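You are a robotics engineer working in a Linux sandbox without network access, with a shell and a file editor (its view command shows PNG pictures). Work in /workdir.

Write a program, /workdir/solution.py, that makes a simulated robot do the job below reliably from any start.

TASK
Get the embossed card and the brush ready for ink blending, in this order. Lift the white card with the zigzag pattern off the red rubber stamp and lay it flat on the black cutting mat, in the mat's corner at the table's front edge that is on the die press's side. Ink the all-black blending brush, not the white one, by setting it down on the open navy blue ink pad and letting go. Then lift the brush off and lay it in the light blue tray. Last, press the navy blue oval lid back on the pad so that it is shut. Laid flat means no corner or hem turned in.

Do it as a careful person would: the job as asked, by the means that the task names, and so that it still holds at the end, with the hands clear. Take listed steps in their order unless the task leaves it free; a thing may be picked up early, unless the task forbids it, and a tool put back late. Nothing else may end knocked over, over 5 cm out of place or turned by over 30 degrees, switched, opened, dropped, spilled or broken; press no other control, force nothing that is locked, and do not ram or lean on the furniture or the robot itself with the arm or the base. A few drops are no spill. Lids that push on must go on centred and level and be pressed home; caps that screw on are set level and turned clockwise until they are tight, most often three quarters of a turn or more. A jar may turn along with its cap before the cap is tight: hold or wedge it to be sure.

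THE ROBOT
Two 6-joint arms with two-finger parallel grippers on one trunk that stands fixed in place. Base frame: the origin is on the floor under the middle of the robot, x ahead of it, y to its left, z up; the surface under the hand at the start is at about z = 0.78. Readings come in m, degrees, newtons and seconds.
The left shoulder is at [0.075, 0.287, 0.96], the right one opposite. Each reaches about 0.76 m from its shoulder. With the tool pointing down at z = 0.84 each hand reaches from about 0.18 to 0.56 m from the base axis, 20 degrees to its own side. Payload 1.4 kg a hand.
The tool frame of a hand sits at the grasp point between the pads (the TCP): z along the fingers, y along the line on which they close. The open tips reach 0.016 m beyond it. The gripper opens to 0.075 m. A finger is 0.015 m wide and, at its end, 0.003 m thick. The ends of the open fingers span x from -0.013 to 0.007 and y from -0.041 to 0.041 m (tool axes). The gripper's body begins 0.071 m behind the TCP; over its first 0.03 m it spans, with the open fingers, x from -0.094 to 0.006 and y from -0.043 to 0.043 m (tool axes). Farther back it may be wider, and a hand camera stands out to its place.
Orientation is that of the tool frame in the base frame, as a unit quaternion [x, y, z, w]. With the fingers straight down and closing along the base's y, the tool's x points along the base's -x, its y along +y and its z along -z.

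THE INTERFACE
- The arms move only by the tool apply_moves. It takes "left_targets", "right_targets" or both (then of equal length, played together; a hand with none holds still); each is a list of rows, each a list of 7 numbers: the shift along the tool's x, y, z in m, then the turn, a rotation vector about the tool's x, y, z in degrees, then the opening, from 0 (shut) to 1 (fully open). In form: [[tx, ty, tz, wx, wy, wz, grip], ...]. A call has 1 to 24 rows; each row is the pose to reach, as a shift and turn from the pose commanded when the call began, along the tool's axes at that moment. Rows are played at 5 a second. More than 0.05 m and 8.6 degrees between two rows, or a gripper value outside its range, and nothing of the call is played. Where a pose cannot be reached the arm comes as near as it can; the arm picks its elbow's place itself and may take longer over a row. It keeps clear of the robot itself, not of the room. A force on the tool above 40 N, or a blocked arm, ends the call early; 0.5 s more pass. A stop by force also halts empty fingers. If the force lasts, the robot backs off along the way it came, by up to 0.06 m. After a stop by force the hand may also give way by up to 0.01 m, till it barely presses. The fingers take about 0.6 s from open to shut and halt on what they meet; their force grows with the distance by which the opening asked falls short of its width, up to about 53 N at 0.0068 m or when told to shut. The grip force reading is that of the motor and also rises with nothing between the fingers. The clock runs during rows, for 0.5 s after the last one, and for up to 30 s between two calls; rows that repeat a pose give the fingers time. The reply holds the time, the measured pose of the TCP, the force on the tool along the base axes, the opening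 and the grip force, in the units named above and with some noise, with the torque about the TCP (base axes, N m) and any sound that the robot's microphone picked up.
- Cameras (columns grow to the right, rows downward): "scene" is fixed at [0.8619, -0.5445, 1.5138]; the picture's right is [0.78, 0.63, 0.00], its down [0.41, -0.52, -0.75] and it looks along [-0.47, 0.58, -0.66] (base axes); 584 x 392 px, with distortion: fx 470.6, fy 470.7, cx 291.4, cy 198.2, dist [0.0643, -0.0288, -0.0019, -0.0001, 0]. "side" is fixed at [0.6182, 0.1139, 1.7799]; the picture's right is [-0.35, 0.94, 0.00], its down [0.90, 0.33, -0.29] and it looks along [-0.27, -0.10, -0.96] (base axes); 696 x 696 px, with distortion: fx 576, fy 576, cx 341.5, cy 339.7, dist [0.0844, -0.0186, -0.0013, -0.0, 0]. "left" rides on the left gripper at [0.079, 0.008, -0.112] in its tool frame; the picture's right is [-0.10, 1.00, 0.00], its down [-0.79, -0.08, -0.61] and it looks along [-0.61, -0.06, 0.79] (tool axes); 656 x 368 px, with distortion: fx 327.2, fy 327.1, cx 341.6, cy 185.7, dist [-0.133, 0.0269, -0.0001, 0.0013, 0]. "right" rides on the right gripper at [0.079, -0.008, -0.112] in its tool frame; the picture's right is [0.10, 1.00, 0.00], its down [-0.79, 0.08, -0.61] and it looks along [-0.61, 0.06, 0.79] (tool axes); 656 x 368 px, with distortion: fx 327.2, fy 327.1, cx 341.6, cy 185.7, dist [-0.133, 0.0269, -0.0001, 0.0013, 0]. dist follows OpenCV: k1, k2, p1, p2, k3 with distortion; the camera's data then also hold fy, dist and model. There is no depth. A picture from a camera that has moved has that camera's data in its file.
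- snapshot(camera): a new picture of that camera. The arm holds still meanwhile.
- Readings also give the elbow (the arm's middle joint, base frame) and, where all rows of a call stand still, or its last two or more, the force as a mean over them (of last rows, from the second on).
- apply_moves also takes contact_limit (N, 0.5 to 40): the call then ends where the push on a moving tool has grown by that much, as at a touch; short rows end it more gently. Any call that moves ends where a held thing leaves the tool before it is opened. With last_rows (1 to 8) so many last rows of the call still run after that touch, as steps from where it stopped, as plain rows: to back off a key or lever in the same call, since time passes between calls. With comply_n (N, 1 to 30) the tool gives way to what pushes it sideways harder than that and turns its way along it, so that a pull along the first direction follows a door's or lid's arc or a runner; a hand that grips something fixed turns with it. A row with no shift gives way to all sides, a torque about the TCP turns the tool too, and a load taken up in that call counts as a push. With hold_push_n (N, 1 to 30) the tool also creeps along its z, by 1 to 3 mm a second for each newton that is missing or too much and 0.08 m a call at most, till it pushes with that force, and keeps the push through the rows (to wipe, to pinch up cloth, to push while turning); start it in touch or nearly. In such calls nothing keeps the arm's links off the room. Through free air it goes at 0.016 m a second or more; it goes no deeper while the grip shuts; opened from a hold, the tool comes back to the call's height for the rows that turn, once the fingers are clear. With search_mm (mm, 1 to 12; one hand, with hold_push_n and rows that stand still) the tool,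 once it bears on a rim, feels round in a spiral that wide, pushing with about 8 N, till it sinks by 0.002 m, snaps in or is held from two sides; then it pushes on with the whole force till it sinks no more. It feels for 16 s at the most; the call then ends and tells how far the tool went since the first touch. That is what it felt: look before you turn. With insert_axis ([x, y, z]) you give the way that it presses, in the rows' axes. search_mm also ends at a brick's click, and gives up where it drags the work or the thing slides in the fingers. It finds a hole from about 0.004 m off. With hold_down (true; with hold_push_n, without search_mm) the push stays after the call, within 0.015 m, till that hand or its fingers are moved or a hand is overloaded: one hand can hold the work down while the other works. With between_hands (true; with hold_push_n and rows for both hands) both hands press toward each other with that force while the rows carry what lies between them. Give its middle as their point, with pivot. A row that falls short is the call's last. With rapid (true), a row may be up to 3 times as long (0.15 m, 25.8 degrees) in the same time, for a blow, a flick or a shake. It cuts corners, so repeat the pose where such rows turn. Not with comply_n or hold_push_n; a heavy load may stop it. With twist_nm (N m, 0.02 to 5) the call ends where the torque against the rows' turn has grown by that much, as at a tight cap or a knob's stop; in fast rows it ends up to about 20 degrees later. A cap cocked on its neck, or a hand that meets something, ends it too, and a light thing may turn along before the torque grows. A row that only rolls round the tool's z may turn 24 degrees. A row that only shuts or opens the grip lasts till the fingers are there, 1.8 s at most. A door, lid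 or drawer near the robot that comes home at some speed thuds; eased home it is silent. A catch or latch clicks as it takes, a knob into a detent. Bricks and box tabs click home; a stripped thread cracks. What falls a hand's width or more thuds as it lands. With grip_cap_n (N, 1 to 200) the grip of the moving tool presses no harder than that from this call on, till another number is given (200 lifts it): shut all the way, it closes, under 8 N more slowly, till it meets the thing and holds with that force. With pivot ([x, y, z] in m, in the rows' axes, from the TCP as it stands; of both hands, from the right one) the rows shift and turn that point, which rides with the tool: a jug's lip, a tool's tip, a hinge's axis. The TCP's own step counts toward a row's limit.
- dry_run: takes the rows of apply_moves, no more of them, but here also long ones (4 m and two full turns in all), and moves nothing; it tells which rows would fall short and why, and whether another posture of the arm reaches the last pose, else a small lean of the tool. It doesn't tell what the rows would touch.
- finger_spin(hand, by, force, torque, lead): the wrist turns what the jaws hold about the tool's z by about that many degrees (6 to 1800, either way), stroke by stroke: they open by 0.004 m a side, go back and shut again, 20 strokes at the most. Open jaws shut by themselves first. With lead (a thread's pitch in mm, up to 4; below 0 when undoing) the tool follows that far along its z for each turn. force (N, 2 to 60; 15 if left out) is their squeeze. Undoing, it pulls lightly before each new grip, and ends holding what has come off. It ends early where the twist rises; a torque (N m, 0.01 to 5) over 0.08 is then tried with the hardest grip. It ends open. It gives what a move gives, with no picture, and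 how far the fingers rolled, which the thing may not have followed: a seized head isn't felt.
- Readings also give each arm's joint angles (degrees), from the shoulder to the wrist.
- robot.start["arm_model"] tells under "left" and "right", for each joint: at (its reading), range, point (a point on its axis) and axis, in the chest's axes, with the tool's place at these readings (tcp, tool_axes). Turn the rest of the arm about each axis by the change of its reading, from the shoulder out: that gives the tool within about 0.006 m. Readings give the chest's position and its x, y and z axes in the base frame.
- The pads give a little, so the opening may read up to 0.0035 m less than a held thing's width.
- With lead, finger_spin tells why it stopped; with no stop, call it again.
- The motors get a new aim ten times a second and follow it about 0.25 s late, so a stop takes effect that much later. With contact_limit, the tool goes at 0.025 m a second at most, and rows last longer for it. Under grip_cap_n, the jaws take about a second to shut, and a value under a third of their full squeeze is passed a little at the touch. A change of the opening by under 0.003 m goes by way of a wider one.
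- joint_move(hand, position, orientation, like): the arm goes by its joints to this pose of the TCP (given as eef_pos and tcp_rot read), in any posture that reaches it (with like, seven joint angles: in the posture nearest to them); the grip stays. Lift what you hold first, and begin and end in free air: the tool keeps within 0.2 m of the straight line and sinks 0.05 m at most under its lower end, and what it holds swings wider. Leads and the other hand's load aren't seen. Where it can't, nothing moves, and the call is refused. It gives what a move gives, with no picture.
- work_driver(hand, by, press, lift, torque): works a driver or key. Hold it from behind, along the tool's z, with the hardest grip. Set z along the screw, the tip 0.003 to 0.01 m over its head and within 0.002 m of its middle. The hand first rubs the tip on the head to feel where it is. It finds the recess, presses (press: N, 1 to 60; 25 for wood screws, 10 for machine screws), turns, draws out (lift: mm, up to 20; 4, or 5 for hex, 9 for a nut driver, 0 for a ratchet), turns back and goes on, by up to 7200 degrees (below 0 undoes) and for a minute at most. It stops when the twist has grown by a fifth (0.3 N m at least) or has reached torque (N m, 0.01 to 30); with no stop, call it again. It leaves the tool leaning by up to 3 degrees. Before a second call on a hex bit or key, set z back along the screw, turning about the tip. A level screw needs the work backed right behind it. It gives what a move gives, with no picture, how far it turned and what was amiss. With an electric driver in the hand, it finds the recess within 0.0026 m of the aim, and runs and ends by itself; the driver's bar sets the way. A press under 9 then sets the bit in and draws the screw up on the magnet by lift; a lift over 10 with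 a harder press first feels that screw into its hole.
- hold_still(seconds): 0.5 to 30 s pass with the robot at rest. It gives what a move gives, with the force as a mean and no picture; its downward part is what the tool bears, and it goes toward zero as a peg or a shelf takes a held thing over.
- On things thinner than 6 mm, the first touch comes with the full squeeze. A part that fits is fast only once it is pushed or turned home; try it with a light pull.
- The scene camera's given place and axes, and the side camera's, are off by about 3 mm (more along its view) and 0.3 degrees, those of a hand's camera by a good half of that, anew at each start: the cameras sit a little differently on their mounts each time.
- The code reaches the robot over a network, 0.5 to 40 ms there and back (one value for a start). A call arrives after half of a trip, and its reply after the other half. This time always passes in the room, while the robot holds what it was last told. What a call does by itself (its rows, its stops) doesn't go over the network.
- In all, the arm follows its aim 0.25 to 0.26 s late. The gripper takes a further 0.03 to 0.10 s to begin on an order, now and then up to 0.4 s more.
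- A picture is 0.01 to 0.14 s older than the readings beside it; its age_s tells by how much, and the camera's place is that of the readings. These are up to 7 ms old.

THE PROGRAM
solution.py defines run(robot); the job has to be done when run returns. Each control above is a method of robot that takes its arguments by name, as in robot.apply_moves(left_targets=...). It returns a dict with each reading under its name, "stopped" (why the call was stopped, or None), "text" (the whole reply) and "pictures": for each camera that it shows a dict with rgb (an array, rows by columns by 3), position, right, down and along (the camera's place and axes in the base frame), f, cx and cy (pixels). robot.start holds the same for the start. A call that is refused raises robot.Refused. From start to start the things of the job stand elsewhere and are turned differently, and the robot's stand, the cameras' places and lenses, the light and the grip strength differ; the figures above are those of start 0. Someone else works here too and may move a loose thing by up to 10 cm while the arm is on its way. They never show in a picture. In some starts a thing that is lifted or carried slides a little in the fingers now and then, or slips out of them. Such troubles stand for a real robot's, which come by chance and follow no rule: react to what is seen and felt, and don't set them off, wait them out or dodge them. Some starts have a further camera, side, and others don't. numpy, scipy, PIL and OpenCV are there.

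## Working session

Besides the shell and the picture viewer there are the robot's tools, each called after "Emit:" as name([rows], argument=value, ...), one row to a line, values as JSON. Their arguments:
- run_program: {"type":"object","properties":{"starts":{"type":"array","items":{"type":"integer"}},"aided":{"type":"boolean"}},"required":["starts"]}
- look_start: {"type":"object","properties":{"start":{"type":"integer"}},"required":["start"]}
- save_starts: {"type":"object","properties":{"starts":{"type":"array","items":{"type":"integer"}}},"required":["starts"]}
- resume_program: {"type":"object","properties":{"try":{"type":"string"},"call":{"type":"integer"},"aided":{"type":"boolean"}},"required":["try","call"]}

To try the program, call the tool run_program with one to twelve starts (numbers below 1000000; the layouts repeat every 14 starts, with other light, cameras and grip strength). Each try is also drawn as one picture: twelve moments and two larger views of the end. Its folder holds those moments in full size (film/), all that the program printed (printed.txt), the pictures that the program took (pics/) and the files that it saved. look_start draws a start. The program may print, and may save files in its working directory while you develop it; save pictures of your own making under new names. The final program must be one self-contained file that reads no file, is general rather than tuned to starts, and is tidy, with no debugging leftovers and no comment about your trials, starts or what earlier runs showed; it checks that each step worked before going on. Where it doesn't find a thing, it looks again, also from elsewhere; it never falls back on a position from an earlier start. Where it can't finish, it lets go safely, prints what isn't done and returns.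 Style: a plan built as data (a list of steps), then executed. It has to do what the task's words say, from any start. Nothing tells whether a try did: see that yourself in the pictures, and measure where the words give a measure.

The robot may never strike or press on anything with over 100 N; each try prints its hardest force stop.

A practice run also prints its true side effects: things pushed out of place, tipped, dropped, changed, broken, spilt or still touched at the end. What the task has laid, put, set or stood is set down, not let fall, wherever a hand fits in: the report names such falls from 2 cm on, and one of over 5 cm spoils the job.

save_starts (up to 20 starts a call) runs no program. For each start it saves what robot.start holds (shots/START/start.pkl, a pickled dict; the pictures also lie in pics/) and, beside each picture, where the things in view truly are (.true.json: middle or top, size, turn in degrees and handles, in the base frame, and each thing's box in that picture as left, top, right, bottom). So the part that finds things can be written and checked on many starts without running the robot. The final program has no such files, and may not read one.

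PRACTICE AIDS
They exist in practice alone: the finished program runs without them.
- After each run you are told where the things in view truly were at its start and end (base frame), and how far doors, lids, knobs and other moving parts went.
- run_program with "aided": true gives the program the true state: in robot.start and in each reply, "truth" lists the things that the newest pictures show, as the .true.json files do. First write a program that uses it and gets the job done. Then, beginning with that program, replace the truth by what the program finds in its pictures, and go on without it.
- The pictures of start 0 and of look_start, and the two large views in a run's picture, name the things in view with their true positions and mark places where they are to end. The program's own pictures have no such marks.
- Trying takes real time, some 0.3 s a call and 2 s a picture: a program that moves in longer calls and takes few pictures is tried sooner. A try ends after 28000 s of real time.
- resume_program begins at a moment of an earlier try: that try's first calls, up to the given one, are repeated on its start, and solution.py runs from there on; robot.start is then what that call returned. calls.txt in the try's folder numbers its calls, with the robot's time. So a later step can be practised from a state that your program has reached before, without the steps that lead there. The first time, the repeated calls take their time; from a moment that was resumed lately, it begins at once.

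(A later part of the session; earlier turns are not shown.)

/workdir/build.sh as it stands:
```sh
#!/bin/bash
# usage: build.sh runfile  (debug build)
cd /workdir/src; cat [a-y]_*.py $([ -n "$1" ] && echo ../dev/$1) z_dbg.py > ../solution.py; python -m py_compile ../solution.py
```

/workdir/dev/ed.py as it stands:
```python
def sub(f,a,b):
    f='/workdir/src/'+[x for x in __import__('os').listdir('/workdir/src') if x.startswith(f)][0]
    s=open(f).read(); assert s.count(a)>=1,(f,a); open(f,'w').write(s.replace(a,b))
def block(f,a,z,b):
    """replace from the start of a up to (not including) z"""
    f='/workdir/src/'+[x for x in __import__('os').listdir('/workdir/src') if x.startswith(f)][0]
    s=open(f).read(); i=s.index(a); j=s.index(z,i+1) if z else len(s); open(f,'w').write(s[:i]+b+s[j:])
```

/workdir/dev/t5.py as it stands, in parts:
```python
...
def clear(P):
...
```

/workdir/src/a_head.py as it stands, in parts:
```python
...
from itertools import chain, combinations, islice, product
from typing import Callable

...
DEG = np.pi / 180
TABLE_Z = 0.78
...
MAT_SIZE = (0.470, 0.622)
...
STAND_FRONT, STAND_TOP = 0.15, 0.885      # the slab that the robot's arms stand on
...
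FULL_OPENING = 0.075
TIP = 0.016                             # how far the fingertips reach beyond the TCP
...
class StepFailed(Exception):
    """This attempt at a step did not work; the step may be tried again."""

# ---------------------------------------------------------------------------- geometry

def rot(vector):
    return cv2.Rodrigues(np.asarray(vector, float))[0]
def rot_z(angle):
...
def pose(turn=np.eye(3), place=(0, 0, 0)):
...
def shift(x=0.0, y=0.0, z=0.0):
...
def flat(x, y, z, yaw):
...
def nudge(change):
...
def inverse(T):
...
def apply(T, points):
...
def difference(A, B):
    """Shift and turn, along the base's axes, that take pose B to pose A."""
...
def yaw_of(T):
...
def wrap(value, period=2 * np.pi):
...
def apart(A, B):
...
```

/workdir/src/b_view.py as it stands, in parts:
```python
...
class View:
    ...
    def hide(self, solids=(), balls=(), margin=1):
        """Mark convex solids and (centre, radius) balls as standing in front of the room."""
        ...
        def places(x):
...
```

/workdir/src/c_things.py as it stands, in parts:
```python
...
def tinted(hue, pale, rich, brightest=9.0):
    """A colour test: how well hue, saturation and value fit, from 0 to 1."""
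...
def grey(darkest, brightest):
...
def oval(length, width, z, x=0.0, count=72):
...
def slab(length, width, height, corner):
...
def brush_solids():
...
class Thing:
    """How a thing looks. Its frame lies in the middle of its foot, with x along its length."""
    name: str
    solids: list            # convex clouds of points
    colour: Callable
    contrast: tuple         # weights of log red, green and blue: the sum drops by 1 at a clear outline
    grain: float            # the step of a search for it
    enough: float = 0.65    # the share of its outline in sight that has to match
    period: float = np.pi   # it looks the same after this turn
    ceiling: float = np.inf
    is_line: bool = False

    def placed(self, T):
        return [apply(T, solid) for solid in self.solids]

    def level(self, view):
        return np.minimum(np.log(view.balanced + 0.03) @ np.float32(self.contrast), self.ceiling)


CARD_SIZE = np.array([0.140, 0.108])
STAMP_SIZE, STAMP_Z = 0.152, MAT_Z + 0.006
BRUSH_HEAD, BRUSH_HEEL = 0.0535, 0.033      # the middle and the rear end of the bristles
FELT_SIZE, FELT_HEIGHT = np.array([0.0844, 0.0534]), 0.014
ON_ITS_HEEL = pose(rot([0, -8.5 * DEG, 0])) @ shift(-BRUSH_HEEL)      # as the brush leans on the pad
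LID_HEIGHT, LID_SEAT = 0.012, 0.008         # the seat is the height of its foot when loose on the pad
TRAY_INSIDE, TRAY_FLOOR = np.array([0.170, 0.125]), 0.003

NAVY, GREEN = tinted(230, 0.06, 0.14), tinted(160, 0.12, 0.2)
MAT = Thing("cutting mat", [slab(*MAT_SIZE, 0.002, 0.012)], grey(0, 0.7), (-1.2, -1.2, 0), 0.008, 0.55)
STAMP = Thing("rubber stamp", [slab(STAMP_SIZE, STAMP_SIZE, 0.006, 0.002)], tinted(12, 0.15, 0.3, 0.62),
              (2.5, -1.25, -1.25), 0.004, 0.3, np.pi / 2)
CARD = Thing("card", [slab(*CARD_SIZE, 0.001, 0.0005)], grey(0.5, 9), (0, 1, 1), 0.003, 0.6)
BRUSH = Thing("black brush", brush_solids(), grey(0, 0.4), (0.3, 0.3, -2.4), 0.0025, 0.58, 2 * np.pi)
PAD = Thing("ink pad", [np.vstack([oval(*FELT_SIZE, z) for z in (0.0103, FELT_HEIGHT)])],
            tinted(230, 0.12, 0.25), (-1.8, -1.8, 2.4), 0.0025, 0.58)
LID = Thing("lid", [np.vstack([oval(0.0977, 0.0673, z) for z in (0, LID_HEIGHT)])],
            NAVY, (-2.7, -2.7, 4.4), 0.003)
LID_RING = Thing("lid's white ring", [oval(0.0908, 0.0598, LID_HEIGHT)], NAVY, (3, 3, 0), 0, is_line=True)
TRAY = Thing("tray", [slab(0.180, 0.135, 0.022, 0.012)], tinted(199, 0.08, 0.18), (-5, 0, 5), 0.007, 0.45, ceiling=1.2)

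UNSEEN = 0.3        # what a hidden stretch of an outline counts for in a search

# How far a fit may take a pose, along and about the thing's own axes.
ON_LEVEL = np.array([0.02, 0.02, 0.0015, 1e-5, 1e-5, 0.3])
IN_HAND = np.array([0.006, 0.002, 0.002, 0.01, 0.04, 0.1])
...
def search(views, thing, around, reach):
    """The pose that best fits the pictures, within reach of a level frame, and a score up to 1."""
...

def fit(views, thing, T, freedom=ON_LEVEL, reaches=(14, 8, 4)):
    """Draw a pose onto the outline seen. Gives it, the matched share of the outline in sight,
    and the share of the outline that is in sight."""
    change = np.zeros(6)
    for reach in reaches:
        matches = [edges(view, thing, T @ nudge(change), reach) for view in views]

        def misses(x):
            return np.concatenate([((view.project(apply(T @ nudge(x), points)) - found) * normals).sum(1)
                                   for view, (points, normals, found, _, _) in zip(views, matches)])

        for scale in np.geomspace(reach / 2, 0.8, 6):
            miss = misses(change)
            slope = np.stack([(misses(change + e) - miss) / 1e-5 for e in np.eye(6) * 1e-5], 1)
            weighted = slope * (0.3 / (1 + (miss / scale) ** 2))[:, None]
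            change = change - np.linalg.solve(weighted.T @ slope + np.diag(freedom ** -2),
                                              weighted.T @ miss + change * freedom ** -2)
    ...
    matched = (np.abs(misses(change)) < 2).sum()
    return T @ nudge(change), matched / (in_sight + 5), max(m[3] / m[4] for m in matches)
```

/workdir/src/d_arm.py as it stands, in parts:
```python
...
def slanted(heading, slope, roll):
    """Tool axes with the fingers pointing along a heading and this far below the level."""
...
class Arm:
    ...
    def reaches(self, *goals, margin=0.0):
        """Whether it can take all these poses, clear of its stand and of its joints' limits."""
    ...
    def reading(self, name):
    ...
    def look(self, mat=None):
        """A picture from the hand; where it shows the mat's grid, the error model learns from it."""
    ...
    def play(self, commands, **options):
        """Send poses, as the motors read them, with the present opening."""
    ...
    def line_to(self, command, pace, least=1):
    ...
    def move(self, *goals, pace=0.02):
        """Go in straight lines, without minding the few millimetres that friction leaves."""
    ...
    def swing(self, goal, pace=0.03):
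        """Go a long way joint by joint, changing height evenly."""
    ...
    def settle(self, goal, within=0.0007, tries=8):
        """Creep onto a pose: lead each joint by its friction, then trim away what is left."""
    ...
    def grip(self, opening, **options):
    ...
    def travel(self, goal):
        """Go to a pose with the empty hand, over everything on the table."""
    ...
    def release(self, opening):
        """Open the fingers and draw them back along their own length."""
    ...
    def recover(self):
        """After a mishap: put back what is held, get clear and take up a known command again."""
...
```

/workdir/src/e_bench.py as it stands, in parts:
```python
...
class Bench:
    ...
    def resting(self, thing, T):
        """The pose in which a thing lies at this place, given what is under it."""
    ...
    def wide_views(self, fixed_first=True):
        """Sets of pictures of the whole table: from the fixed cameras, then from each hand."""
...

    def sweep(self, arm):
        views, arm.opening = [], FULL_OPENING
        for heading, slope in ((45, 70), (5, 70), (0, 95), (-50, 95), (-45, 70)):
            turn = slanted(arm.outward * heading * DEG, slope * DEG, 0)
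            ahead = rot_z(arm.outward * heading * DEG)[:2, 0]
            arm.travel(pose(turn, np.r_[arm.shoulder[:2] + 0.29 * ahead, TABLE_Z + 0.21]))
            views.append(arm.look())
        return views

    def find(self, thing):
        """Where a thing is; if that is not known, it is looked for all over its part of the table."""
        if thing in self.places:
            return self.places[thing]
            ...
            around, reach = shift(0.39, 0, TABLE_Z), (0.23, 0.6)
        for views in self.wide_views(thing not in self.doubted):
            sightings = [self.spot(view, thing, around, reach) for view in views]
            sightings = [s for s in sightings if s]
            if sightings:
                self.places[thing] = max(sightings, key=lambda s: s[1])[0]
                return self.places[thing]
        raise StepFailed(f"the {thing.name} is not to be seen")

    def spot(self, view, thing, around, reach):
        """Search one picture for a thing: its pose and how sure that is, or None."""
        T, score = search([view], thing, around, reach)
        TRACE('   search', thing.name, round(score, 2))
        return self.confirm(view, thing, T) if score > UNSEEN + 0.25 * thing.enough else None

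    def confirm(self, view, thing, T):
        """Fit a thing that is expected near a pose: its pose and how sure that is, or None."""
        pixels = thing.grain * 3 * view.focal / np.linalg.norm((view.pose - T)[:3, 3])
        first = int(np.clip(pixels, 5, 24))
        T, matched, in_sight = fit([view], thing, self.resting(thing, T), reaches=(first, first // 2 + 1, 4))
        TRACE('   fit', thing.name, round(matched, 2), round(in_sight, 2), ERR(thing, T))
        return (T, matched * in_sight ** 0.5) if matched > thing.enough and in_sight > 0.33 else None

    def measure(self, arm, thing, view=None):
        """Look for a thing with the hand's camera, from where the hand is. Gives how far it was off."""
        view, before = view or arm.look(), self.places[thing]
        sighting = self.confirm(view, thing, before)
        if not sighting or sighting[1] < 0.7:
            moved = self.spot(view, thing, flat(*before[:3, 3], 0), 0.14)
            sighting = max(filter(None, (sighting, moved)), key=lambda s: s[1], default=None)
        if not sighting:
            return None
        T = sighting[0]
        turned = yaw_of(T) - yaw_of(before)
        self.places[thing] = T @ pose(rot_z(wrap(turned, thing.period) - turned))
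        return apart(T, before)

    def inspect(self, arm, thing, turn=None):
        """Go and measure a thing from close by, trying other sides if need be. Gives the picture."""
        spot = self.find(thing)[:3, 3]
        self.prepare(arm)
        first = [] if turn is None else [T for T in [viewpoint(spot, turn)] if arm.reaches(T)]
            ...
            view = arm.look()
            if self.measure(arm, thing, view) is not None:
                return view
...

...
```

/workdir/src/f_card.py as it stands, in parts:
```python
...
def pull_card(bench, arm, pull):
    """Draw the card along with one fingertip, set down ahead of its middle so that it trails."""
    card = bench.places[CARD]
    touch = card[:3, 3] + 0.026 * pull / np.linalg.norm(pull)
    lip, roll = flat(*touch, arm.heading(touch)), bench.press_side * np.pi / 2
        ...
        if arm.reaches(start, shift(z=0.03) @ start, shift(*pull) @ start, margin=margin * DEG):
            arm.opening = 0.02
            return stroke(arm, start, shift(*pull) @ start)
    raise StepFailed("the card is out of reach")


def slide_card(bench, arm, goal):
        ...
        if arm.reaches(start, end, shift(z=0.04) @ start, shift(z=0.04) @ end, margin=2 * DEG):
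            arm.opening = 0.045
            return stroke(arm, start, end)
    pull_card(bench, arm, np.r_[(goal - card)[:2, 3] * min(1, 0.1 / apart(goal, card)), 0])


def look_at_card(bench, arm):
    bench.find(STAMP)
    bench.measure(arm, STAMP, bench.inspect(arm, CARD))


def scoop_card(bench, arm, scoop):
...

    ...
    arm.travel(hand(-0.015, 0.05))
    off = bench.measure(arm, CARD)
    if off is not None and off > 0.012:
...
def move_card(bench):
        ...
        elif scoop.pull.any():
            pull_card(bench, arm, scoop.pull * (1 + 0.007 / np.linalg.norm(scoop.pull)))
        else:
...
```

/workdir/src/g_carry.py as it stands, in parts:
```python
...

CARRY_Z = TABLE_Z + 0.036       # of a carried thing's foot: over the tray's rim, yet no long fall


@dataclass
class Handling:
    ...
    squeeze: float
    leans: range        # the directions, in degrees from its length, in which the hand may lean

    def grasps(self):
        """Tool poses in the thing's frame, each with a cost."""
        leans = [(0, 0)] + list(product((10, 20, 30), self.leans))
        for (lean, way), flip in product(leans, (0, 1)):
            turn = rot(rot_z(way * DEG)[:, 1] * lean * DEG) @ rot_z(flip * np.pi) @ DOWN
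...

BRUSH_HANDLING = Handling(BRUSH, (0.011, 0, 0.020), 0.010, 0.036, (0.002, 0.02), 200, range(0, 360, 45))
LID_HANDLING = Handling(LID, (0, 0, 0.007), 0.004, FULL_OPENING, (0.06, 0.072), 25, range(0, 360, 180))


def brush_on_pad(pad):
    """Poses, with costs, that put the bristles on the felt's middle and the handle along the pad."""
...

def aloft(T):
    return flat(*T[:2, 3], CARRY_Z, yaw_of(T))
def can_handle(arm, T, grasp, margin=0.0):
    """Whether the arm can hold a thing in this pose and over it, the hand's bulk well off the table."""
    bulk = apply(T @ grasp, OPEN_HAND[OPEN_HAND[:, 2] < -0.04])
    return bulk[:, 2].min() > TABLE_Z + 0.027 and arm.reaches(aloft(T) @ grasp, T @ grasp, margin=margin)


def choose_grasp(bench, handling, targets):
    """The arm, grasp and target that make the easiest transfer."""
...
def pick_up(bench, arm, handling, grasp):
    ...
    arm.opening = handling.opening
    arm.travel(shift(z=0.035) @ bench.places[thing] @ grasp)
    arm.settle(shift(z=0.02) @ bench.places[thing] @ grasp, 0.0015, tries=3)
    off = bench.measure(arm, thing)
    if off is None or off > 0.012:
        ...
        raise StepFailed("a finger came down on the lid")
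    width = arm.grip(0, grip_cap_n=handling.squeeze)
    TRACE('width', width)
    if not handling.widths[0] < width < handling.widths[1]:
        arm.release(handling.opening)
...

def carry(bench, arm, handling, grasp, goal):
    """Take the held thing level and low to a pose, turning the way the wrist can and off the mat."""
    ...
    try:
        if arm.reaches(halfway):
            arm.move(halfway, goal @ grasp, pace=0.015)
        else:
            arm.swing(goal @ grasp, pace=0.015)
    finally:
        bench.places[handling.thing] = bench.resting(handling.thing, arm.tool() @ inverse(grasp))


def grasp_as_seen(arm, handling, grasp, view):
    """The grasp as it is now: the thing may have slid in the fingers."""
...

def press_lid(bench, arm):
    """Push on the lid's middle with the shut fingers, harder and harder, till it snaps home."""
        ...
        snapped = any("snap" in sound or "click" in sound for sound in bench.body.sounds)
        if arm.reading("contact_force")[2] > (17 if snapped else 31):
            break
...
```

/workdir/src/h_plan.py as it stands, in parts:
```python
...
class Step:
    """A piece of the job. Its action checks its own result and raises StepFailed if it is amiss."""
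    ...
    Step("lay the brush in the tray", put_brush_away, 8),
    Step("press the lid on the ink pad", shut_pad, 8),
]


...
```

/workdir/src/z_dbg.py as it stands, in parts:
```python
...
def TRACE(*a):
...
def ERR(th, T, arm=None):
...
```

```bash
cd /workdir/dev; python - <<'E'
from ed import *
block('c','NAVY, GREEN =','UNSEEN =','''NAVY, GREEN = tinted(230, 0.06, 0.14), tinted(160, 0.12, 0.2)
MAT = Thing("cutting mat", [slab(*MAT_SIZE, 0.002, 0.012)], grey(0, 0.7), (-1.2, -1.2, 0), 0.008,
            enough=0.55, least_seen=0.33)
STAMP = Thing("rubber stamp", [slab(STAMP_SIZE, STAMP_SIZE, 0.006, 0.002)], tinted(12, 0.15, 0.3, 0.62),
              (2.5, -1.25, -1.25), 0.004, enough=0.3, least_seen=0.5, period=np.pi / 2)
CARD = Thing("card", [slab(*CARD_SIZE, 0.001, 0.0005)], grey(0.5, 9), (0, 1, 1), 0.003,
             enough=0.6, least_seen=0.55)
BRUSH = Thing("black brush", brush_solids(), grey(0, 0.4), (0.3, 0.3, -2.4), 0.0025, period=2 * np.pi)
PAD = Thing("ink pad", [np.vstack([oval(*FELT_SIZE, z) for z in (0.0103, FELT_HEIGHT)])],
            tinted(230, 0.12, 0.25), (-1.8, -1.8, 2.4), 0.0025, enough=0.75)
LID = Thing("lid", [np.vstack([oval(0.0977, 0.0673, z) for z in (0, LID_HEIGHT)])],
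            NAVY, (-2.7, -2.7, 4.4), 0.003)
LID_RING = Thing("lid's white ring", [oval(0.0908, 0.0598, LID_HEIGHT)], NAVY, (3, 3, 0), 0, is_line=True)
TRAY = Thing("tray", [slab(0.179, 0.134, 0.020, 0.012)], tinted(199, 0.08, 0.18), (-5, 0, 5), 0.007,
             enough=0.48, least_seen=0.5, ceiling=1.2)

''')
sub('c','''    period: float = np.pi ''','''    least_seen: float = 0.7     # the share of it that a search has to have in sight
    period: float = np.pi ''')
block('e','    def sweep(self','    def find(self','''    def sweep(self, arm):
        views, arm.opening = [], FULL_OPENING
        for heading, slope in ((45, 70), (5, 70), (0, 90), (-50, 90), (-45, 70)):
            turn = slanted(arm.outward * heading * DEG, slope * DEG, 0)
            ahead = rot_z(arm.outward * heading * DEG)[:2, 0]
            goal = pose(turn, np.r_[arm.shoulder[:2] + 0.28 * ahead, TABLE_Z + 0.2])
            if arm.reaches(goal):
                arm.travel(goal)
                views.append(arm.look())
        return views

''')
block('e','        for views in self.wide_views(thing not in','    def inspect(','''        for views in self.wide_views(thing not in self.doubted):
            sightings = list(filter(None, (self.spot(view, thing, around, reach) for view in views)))
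            if sightings:
                self.places[thing] = max(sightings, key=lambda s: s.matched * s.in_sight ** 0.5).pose
                return self.places[thing]
        raise StepFailed(f"the {thing.name} is not to be seen")

    def spot(self, view, thing, around, reach):
        """Search one picture for a thing. Gives a sure sighting or None."""
        T, score = search([view], thing, around, reach)
        if score < UNSEEN + 0.23 * thing.enough:
            return None
        sighting = self.sight(view, thing, T)
        return sighting if sighting.matched > thing.enough and sighting.in_sight > thing.least_seen else None

    def sight(self, view, thing, T):
        """Fit a thing that is expected near a pose."""
        pixels = thing.grain * 3 * view.focal / np.linalg.norm((view.pose - T)[:3, 3])
        first = int(np.clip(pixels, 5, 24))
        sighting = fit([view], thing, self.resting(thing, T), reaches=(first, first // 2 + 1, 4))
        TRACE('   fit', thing.name, round(sighting.matched, 2), round(sighting.in_sight, 2), ERR(thing, sighting.pose))
        return sighting

    def measure(self, view, thing):
        """Place a known thing anew from a close picture. Gives how far it was off, or None."""
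        before = self.places[thing]
        sighting = self.sight(view, thing, before)
        if sighting.matched < thing.enough or sighting.in_sight < 0.3:
            sighting = self.spot(view, thing, flat(*before[:3, 3], 0), 0.14) or sighting
        if sighting.matched < 0.8 * thing.enough or sighting.in_sight < 0.3:
            return None
        turned = yaw_of(sighting.pose) - yaw_of(before)
        self.places[thing] = sighting.pose @ pose(rot_z(wrap(turned, thing.period) - turned))
        return apart(sighting.pose, before)

    def crowding(self, thing, T, others=()):
        """How far a thing in this pose reaches over the cluttered mat, the stand or other things."""
        points = np.vstack(thing.placed(T))
        depths = [0, STAND_FRONT + 0.01 - points[:, 0].min()]
        for other, margin in [(MAT, -0.01)] + [(other, 0.01) for other in others]:
            half = np.vstack(other.solids)[:, :2].max(0) + margin
            depths.append((half - np.abs(apply(inverse(self.find(other)), points)[:, :2])).min(1).max())
        return max(depths)

''')
sub('e','self.measure(arm, thing, view)','self.measure(view, thing)')
sub('c','''def fit(views, thing, T, freedom=ON_LEVEL, reaches=(14, 8, 4)):
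    """Draw a pose onto the outline seen. Gives it, the matched share of the outline in sight,
    and the share of the outline that is in sight."""''','''class Sighting(NamedTuple):
    pose: np.ndarray
    matched: float      # the share of the outline in sight that fits
    in_sight: float     # the share of the outline that is in sight


def fit(views, thing, T, freedom=ON_LEVEL, reaches=(14, 8, 4)):
    """Draw a pose onto the outline seen."""''')
sub('c','return T @ nudge(change), matched / (in_sight + 5), max(m[3] / m[4] for m in matches)','return Sighting(T @ nudge(change), matched / (in_sight + 5), max(m[3] / m[4] for m in matches))')
sub('a','from typing import Callable','from typing import Callable, NamedTuple')
sub('a','''

# ---------------------------------------------------------------------------- geometry''','''

class TargetUnseen(StepFailed):
    """With a thing in hand, the place where it is to go is not to be seen."""


# ---------------------------------------------------------------------------- geometry''')
sub('f','bench.measure(arm, STAMP, bench.inspect(arm, CARD))','bench.measure(bench.inspect(arm, CARD), STAMP)')
sub('f','bench.measure(arm, CARD)','bench.measure(arm.look(), CARD)')
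sub('f','''            arm.opening = 0.02
''','''            arm.opening, bench.places[CARD] = 0.02, shift(*pull) @ card
''')
sub('f','''            arm.opening = 0.045
''','''            arm.opening, bench.places[CARD] = 0.045, flat(*goal[:3, 3], yaw_of(card) + turn)
''')
sub('f','(1 + 0.007 /','(1 + 0.009 /')
sub('f','''    card = bench.places[CARD]
    touch''','''    card = bench.resting(CARD, bench.places[CARD])
    touch''')
sub('f','''    card = bench.places[CARD]
    turn =''','''    card = bench.resting(CARD, bench.places[CARD])
    turn =''')
block('g','def brush_on_pad','def aloft','''def brush_on_pad(bench):
    """Poses, with costs, that put the bristles on the felt's middle and the handle along the pad."""
    def lying(turn):
        return bench.find(PAD) @ flat(0, 0, FELT_HEIGHT, turn * DEG) @ shift(0.004) @ ON_ITS_HEEL

    return [(abs(askew) / 12 + 200 * bench.crowding(BRUSH, lying(askew + end), (LID, TRAY)), lying(askew + end))
            for askew in (0, 15, -15, 30, -30, 50, -50, 75, -75) for end in (0, 180)]


def brush_in_tray(bench):
    return [(cost, bench.find(TRAY) @ flat(0, 0, TRAY_FLOOR, (sign * askew + end) * DEG))
            for askew, cost in ((27, 0), (15, 1), (37, 1.5), (4, 2)) for sign in (1, -1) for end in (0, 180)]


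def lid_on_pad(bench):
    return [(0, bench.find(PAD) @ flat(0, 0, LID_SEAT, end)) for end in (0, np.pi)]


''')
sub('g','''    return bulk[:, 2].min() > TABLE_Z + 0.027 and arm.reaches(aloft(T) @ grasp, T @ grasp, margin=margin)''','''    return bulk[:, 2].min() > TABLE_Z + 0.027 and arm.reaches(
        aloft(T) @ grasp, T @ grasp, shift(z=HOVER) @ T @ grasp, margin=margin)''')
sub('g','arm.travel(shift(z=0.035) @ bench','arm.travel(shift(z=HOVER) @ bench')
sub('g','''yet no long fall
''','''yet no long fall
HOVER = 0.035                   # of the open hand, over the pose in which it grasps
''')
sub('g','off = bench.measure(arm, thing)','off = bench.measure(arm.look(), thing)')
sub('g','''    try:
        if arm.reaches(halfway):
            arm.move(halfway, goal @ grasp, pace=0.015)
        else:
            arm.swing(goal @ grasp, pace=0.015)
    finally:
        bench.places[handling.thing] = bench.resting(handling.thing, arm.tool() @ inverse(grasp))
''','''    if arm.reaches(halfway):
        arm.move(halfway, goal @ grasp, pace=0.015)
    else:
        arm.swing(goal @ grasp, pace=0.015)
''')
sub('g','def carry(bench, arm, handling, grasp, goal)','def carry(bench, arm, grasp, goal)')
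block('g','def grasp_as_seen','def press_lid','''def look_past(arm, handling, grasp):
    """A picture with the held thing masked out, and the grasp as it is now: things slide."""
    if not handling.holds(arm):
        raise StepFailed(f"the {handling.thing.name} has slipped out")
    view, tool = arm.look(), arm.tool()
    T, matched, _ = fit([view], handling.thing, tool @ inverse(grasp), IN_HAND, (24, 12, 6, 4))
    if handling.thing is LID:
        T, matched, _ = fit([view], LID_RING, T, IN_HAND, (7, 4))
    TRACE('in hand', round(matched, 2), ERR(handling.thing, T), 'change', (difference(inverse(tool) @ T, inverse(grasp)) * [1000, 1000, 1000, 57, 57, 57]).round(1))
    view.hide(handling.thing.placed(T), margin=5)
    return view, inverse(T) @ tool if matched > 0.8 else grasp


def sight_target(bench, arm, handling, grasp, base, targets, target):
    """Look past the held thing at where it is to go, and follow if that has been moved.

    The best lookout is just behind the target, which leaves only a short way to go blind.
    """
    for _ in range(5):
        ahead, across = (aloft(target) @ grasp)[:2, :2].T
        lookouts = [shift(*way) @ aloft(target) for way in (-0.045 * ahead, 0.08 * across, -0.08 * across)]
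        lookouts.sort(key=lambda T: max(0.015, bench.crowding(handling.thing, T)))
        off = None
        for lookout in lookouts + [aloft(target)]:
            if off is None and arm.reaches(lookout @ grasp):
                carry(bench, arm, grasp, lookout)
                view, grasp = look_past(arm, handling, grasp)
                off = bench.measure(view, base)
        if off is None:
            raise TargetUnseen(f"the {base.name} is not to be seen past the hand")
        ranked = sorted(targets(bench), key=lambda t: t[0] + 10 * abs(wrap(yaw_of(t[1]) - yaw_of(target))))
        target = next((T for _, T in ranked if can_handle(arm, T, grasp)), None)
        if target is None:
            raise StepFailed(f"the {base.name} is out of reach with this grasp")
        if off < 0.012:
            carry(bench, arm, grasp, aloft(target))
            arm.settle(shift(z=0.011) @ target @ grasp, 2 * handling.within, tries=4)
            view, grasp = look_past(arm, handling, grasp)
            known = bench.places[base]
            if (bench.measure(view, base) or 0) < 0.012:
                bench.places[base] = known
                return grasp, target
            arm.move(aloft(target) @ grasp)
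    raise StepFailed(f"the {base.name} does not stay put")


def transfer(bench, handling, base, targets):
    """Pick a thing up, set it down on a base and let go. Gives the arm and its picture of the result."""
    thing = handling.thing
    bench.find(thing)
    arm, grasp, target = choose_grasp(bench, handling, targets(bench))
    if apart(bench.places[thing], target) > 0.06:
        bench.inspect(arm, base, (target @ grasp)[:3, :3])
    pick_up(bench, arm, handling, grasp)
    try:
        grasp, target = sight_target(bench, arm, handling, grasp, base, targets, target)
        arm.settle(shift(z=0.005) @ target @ grasp, handling.within)
        arm.settle(target @ grasp, 2 * handling.within, tries=2)
    except StepFailed:
        if not handling.holds(arm):
            bench.places[thing] = bench.resting(thing, arm.tool() @ inverse(grasp))
        raise
    TRACE('set', ERR(thing, target, arm), ERR(base, bench.places[base]))
    bench.places[thing] = target
    arm.release(handling.opening)
    view = bench.inspect(arm, thing, (target @ grasp)[:3, :3])
    view.hide(thing.placed(bench.places[thing]), margin=3)
    return arm, view


def ink_brush(bench):
    _, view = transfer(bench, BRUSH_HANDLING, PAD, brush_on_pad)
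    seen = bench.measure(view, PAD) is not None
    heel = apply(inverse(bench.places[PAD]) @ bench.places[BRUSH], [BRUSH_HEEL, 0, 0])
    TRACE('heel', heel)
    if not seen or np.hypot(*heel[:2]) > 0.016:
        raise StepFailed("the bristles are not on the middle of the felt")


def put_brush_away(bench):
    _, view = transfer(bench, BRUSH_HANDLING, TRAY, brush_in_tray)
    seen = bench.measure(view, TRAY) is not None
    points = np.vstack(BRUSH.placed(inverse(bench.places[TRAY]) @ bench.places[BRUSH]))
    TRACE('tray room', (TRAY_INSIDE / 2 - np.abs(points[:, :2])).min())
    if not seen or (np.abs(points[:, :2]) > TRAY_INSIDE / 2 + 0.002).any():
        raise StepFailed("the brush does not lie inside the tray")


''')
sub('g','''    leans: range        # the directions, in degrees from its length, in which the hand may lean
''','''    leans: range        # the directions, in degrees from its length, in which the hand may lean
    within: float       # how exactly it is set down

    def holds(self, arm):
        return self.widths[0] < arm.reading("width") < self.widths[1]
''')
sub('g','range(0, 360, 45))','range(0, 360, 45), 0.002)')
sub('g','range(0, 360, 180))','range(0, 360, 180), 0.0006)')
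sub('g','''    width = arm.grip(0, grip_cap_n=handling.squeeze)
    TRACE('width', width)
    if not handling.widths[0] < width < handling.widths[1]:''','''    arm.grip(0, grip_cap_n=handling.squeeze)
    TRACE('width', arm.reading('width'))
    if not handling.holds(arm):''')
sub('g','(17 if snapped else 31)','(17 if snapped else 23)')
E
cd ..; ./build.sh; grep -n "measure(" src/*.py | wc -l; grep -n "TargetUnseen" src/*.py
```

```text
9
src/a_head.py:36:class TargetUnseen(StepFailed):
src/g_carry.py:144:            raise TargetUnseen(f"the {base.name} is not to be seen past the hand")
```

```bash
cd /workdir/dev; python - <<'E'
from ed import *
block('g','def press_lid',None,'''def press_lid(bench, arm, most):
    """Push on the lid's middle with the shut fingers, harder and harder. Tells if it snapped home."""
    middle = apply(bench.places[LID], [0, 0, LID_HEIGHT])
    tops = [pose(slanted(arm.heading(middle), slope * DEG, 0), middle) @ shift(z=-TIP) for slope in (90, 80, 70, 60)]
    top = next((T for T in tops if arm.reaches(T, shift(z=0.03) @ T)), tops[-1])
    arm.grip(0)
    arm.travel(shift(z=0.03) @ top)
    arm.settle(shift(z=0.005) @ top, 0.001, tries=4)
    start, snapped = arm.command, False
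    for depth in np.arange(0.012, 0.11, 0.005):     # the soft joints turn depth into force
        arm.play(arm.line_to(shift(z=-depth) @ start, 0.003))
        TRACE('press', round(depth, 3), arm.reading('contact_force'), (arm.tool() - top)[:3, 3].round(4))
        snapped = any("snap" in sound or "click" in sound for sound in bench.body.sounds)
        if arm.reading("contact_force")[2] > (17 if snapped else most):
            break
    arm.play(arm.line_to(shift(z=0.03) @ start, 0.01))
    TRACE('pressed', ERR(LID, bench.places[LID], arm), ERR(PAD, bench.places[PAD]))
    return snapped


def shut_pad(bench):
    def centred():
        return apart(bench.find(LID), bench.find(PAD)) < 0.008

    bench.body.sounds.clear()
    was_on = centred()
    try:
        arm, _ = transfer(bench, LID_HANDLING, PAD, lid_on_pad)
    except TargetUnseen:
        if not was_on:
            raise
        arm = next(arm for arm in bench.body.arms if arm.taken_at)
        arm.recover()       # the pad has come up with the lid, so that holds already
        bench.inspect(arm, LID)
        press_lid(bench, arm, 32)
        return
    if not centred():
        raise StepFailed("the lid is not centred on the pad")
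    if not press_lid(bench, arm, 23):
        raise StepFailed("the lid did not snap home")


''')
sub('h','''shut_pad, 8),
''','''shut_pad, 8),
    Step("see that the card still lies in the corner", square_card, 2),
''')
E
cat > /workdir/dev/rep.sh <<'E'
#!/bin/bash
# rep.sh RUN [regex]
for d in /workdir/runs/$1*; do echo == $(basename $d); grep -E "${2:-FAILED|Error|set at|pressed|card beyond|REPLY|grasp}" $d/out.txt | sed -E 's/at \[[^]]*\] -?[0-9]+ ERR/E/g; s/ +/ /g' | cut -c1-${3:-130}; done
E
chmod +x /workdir/dev/rep.sh; cd ..; ./build.sh
```

```text
(no output)
```

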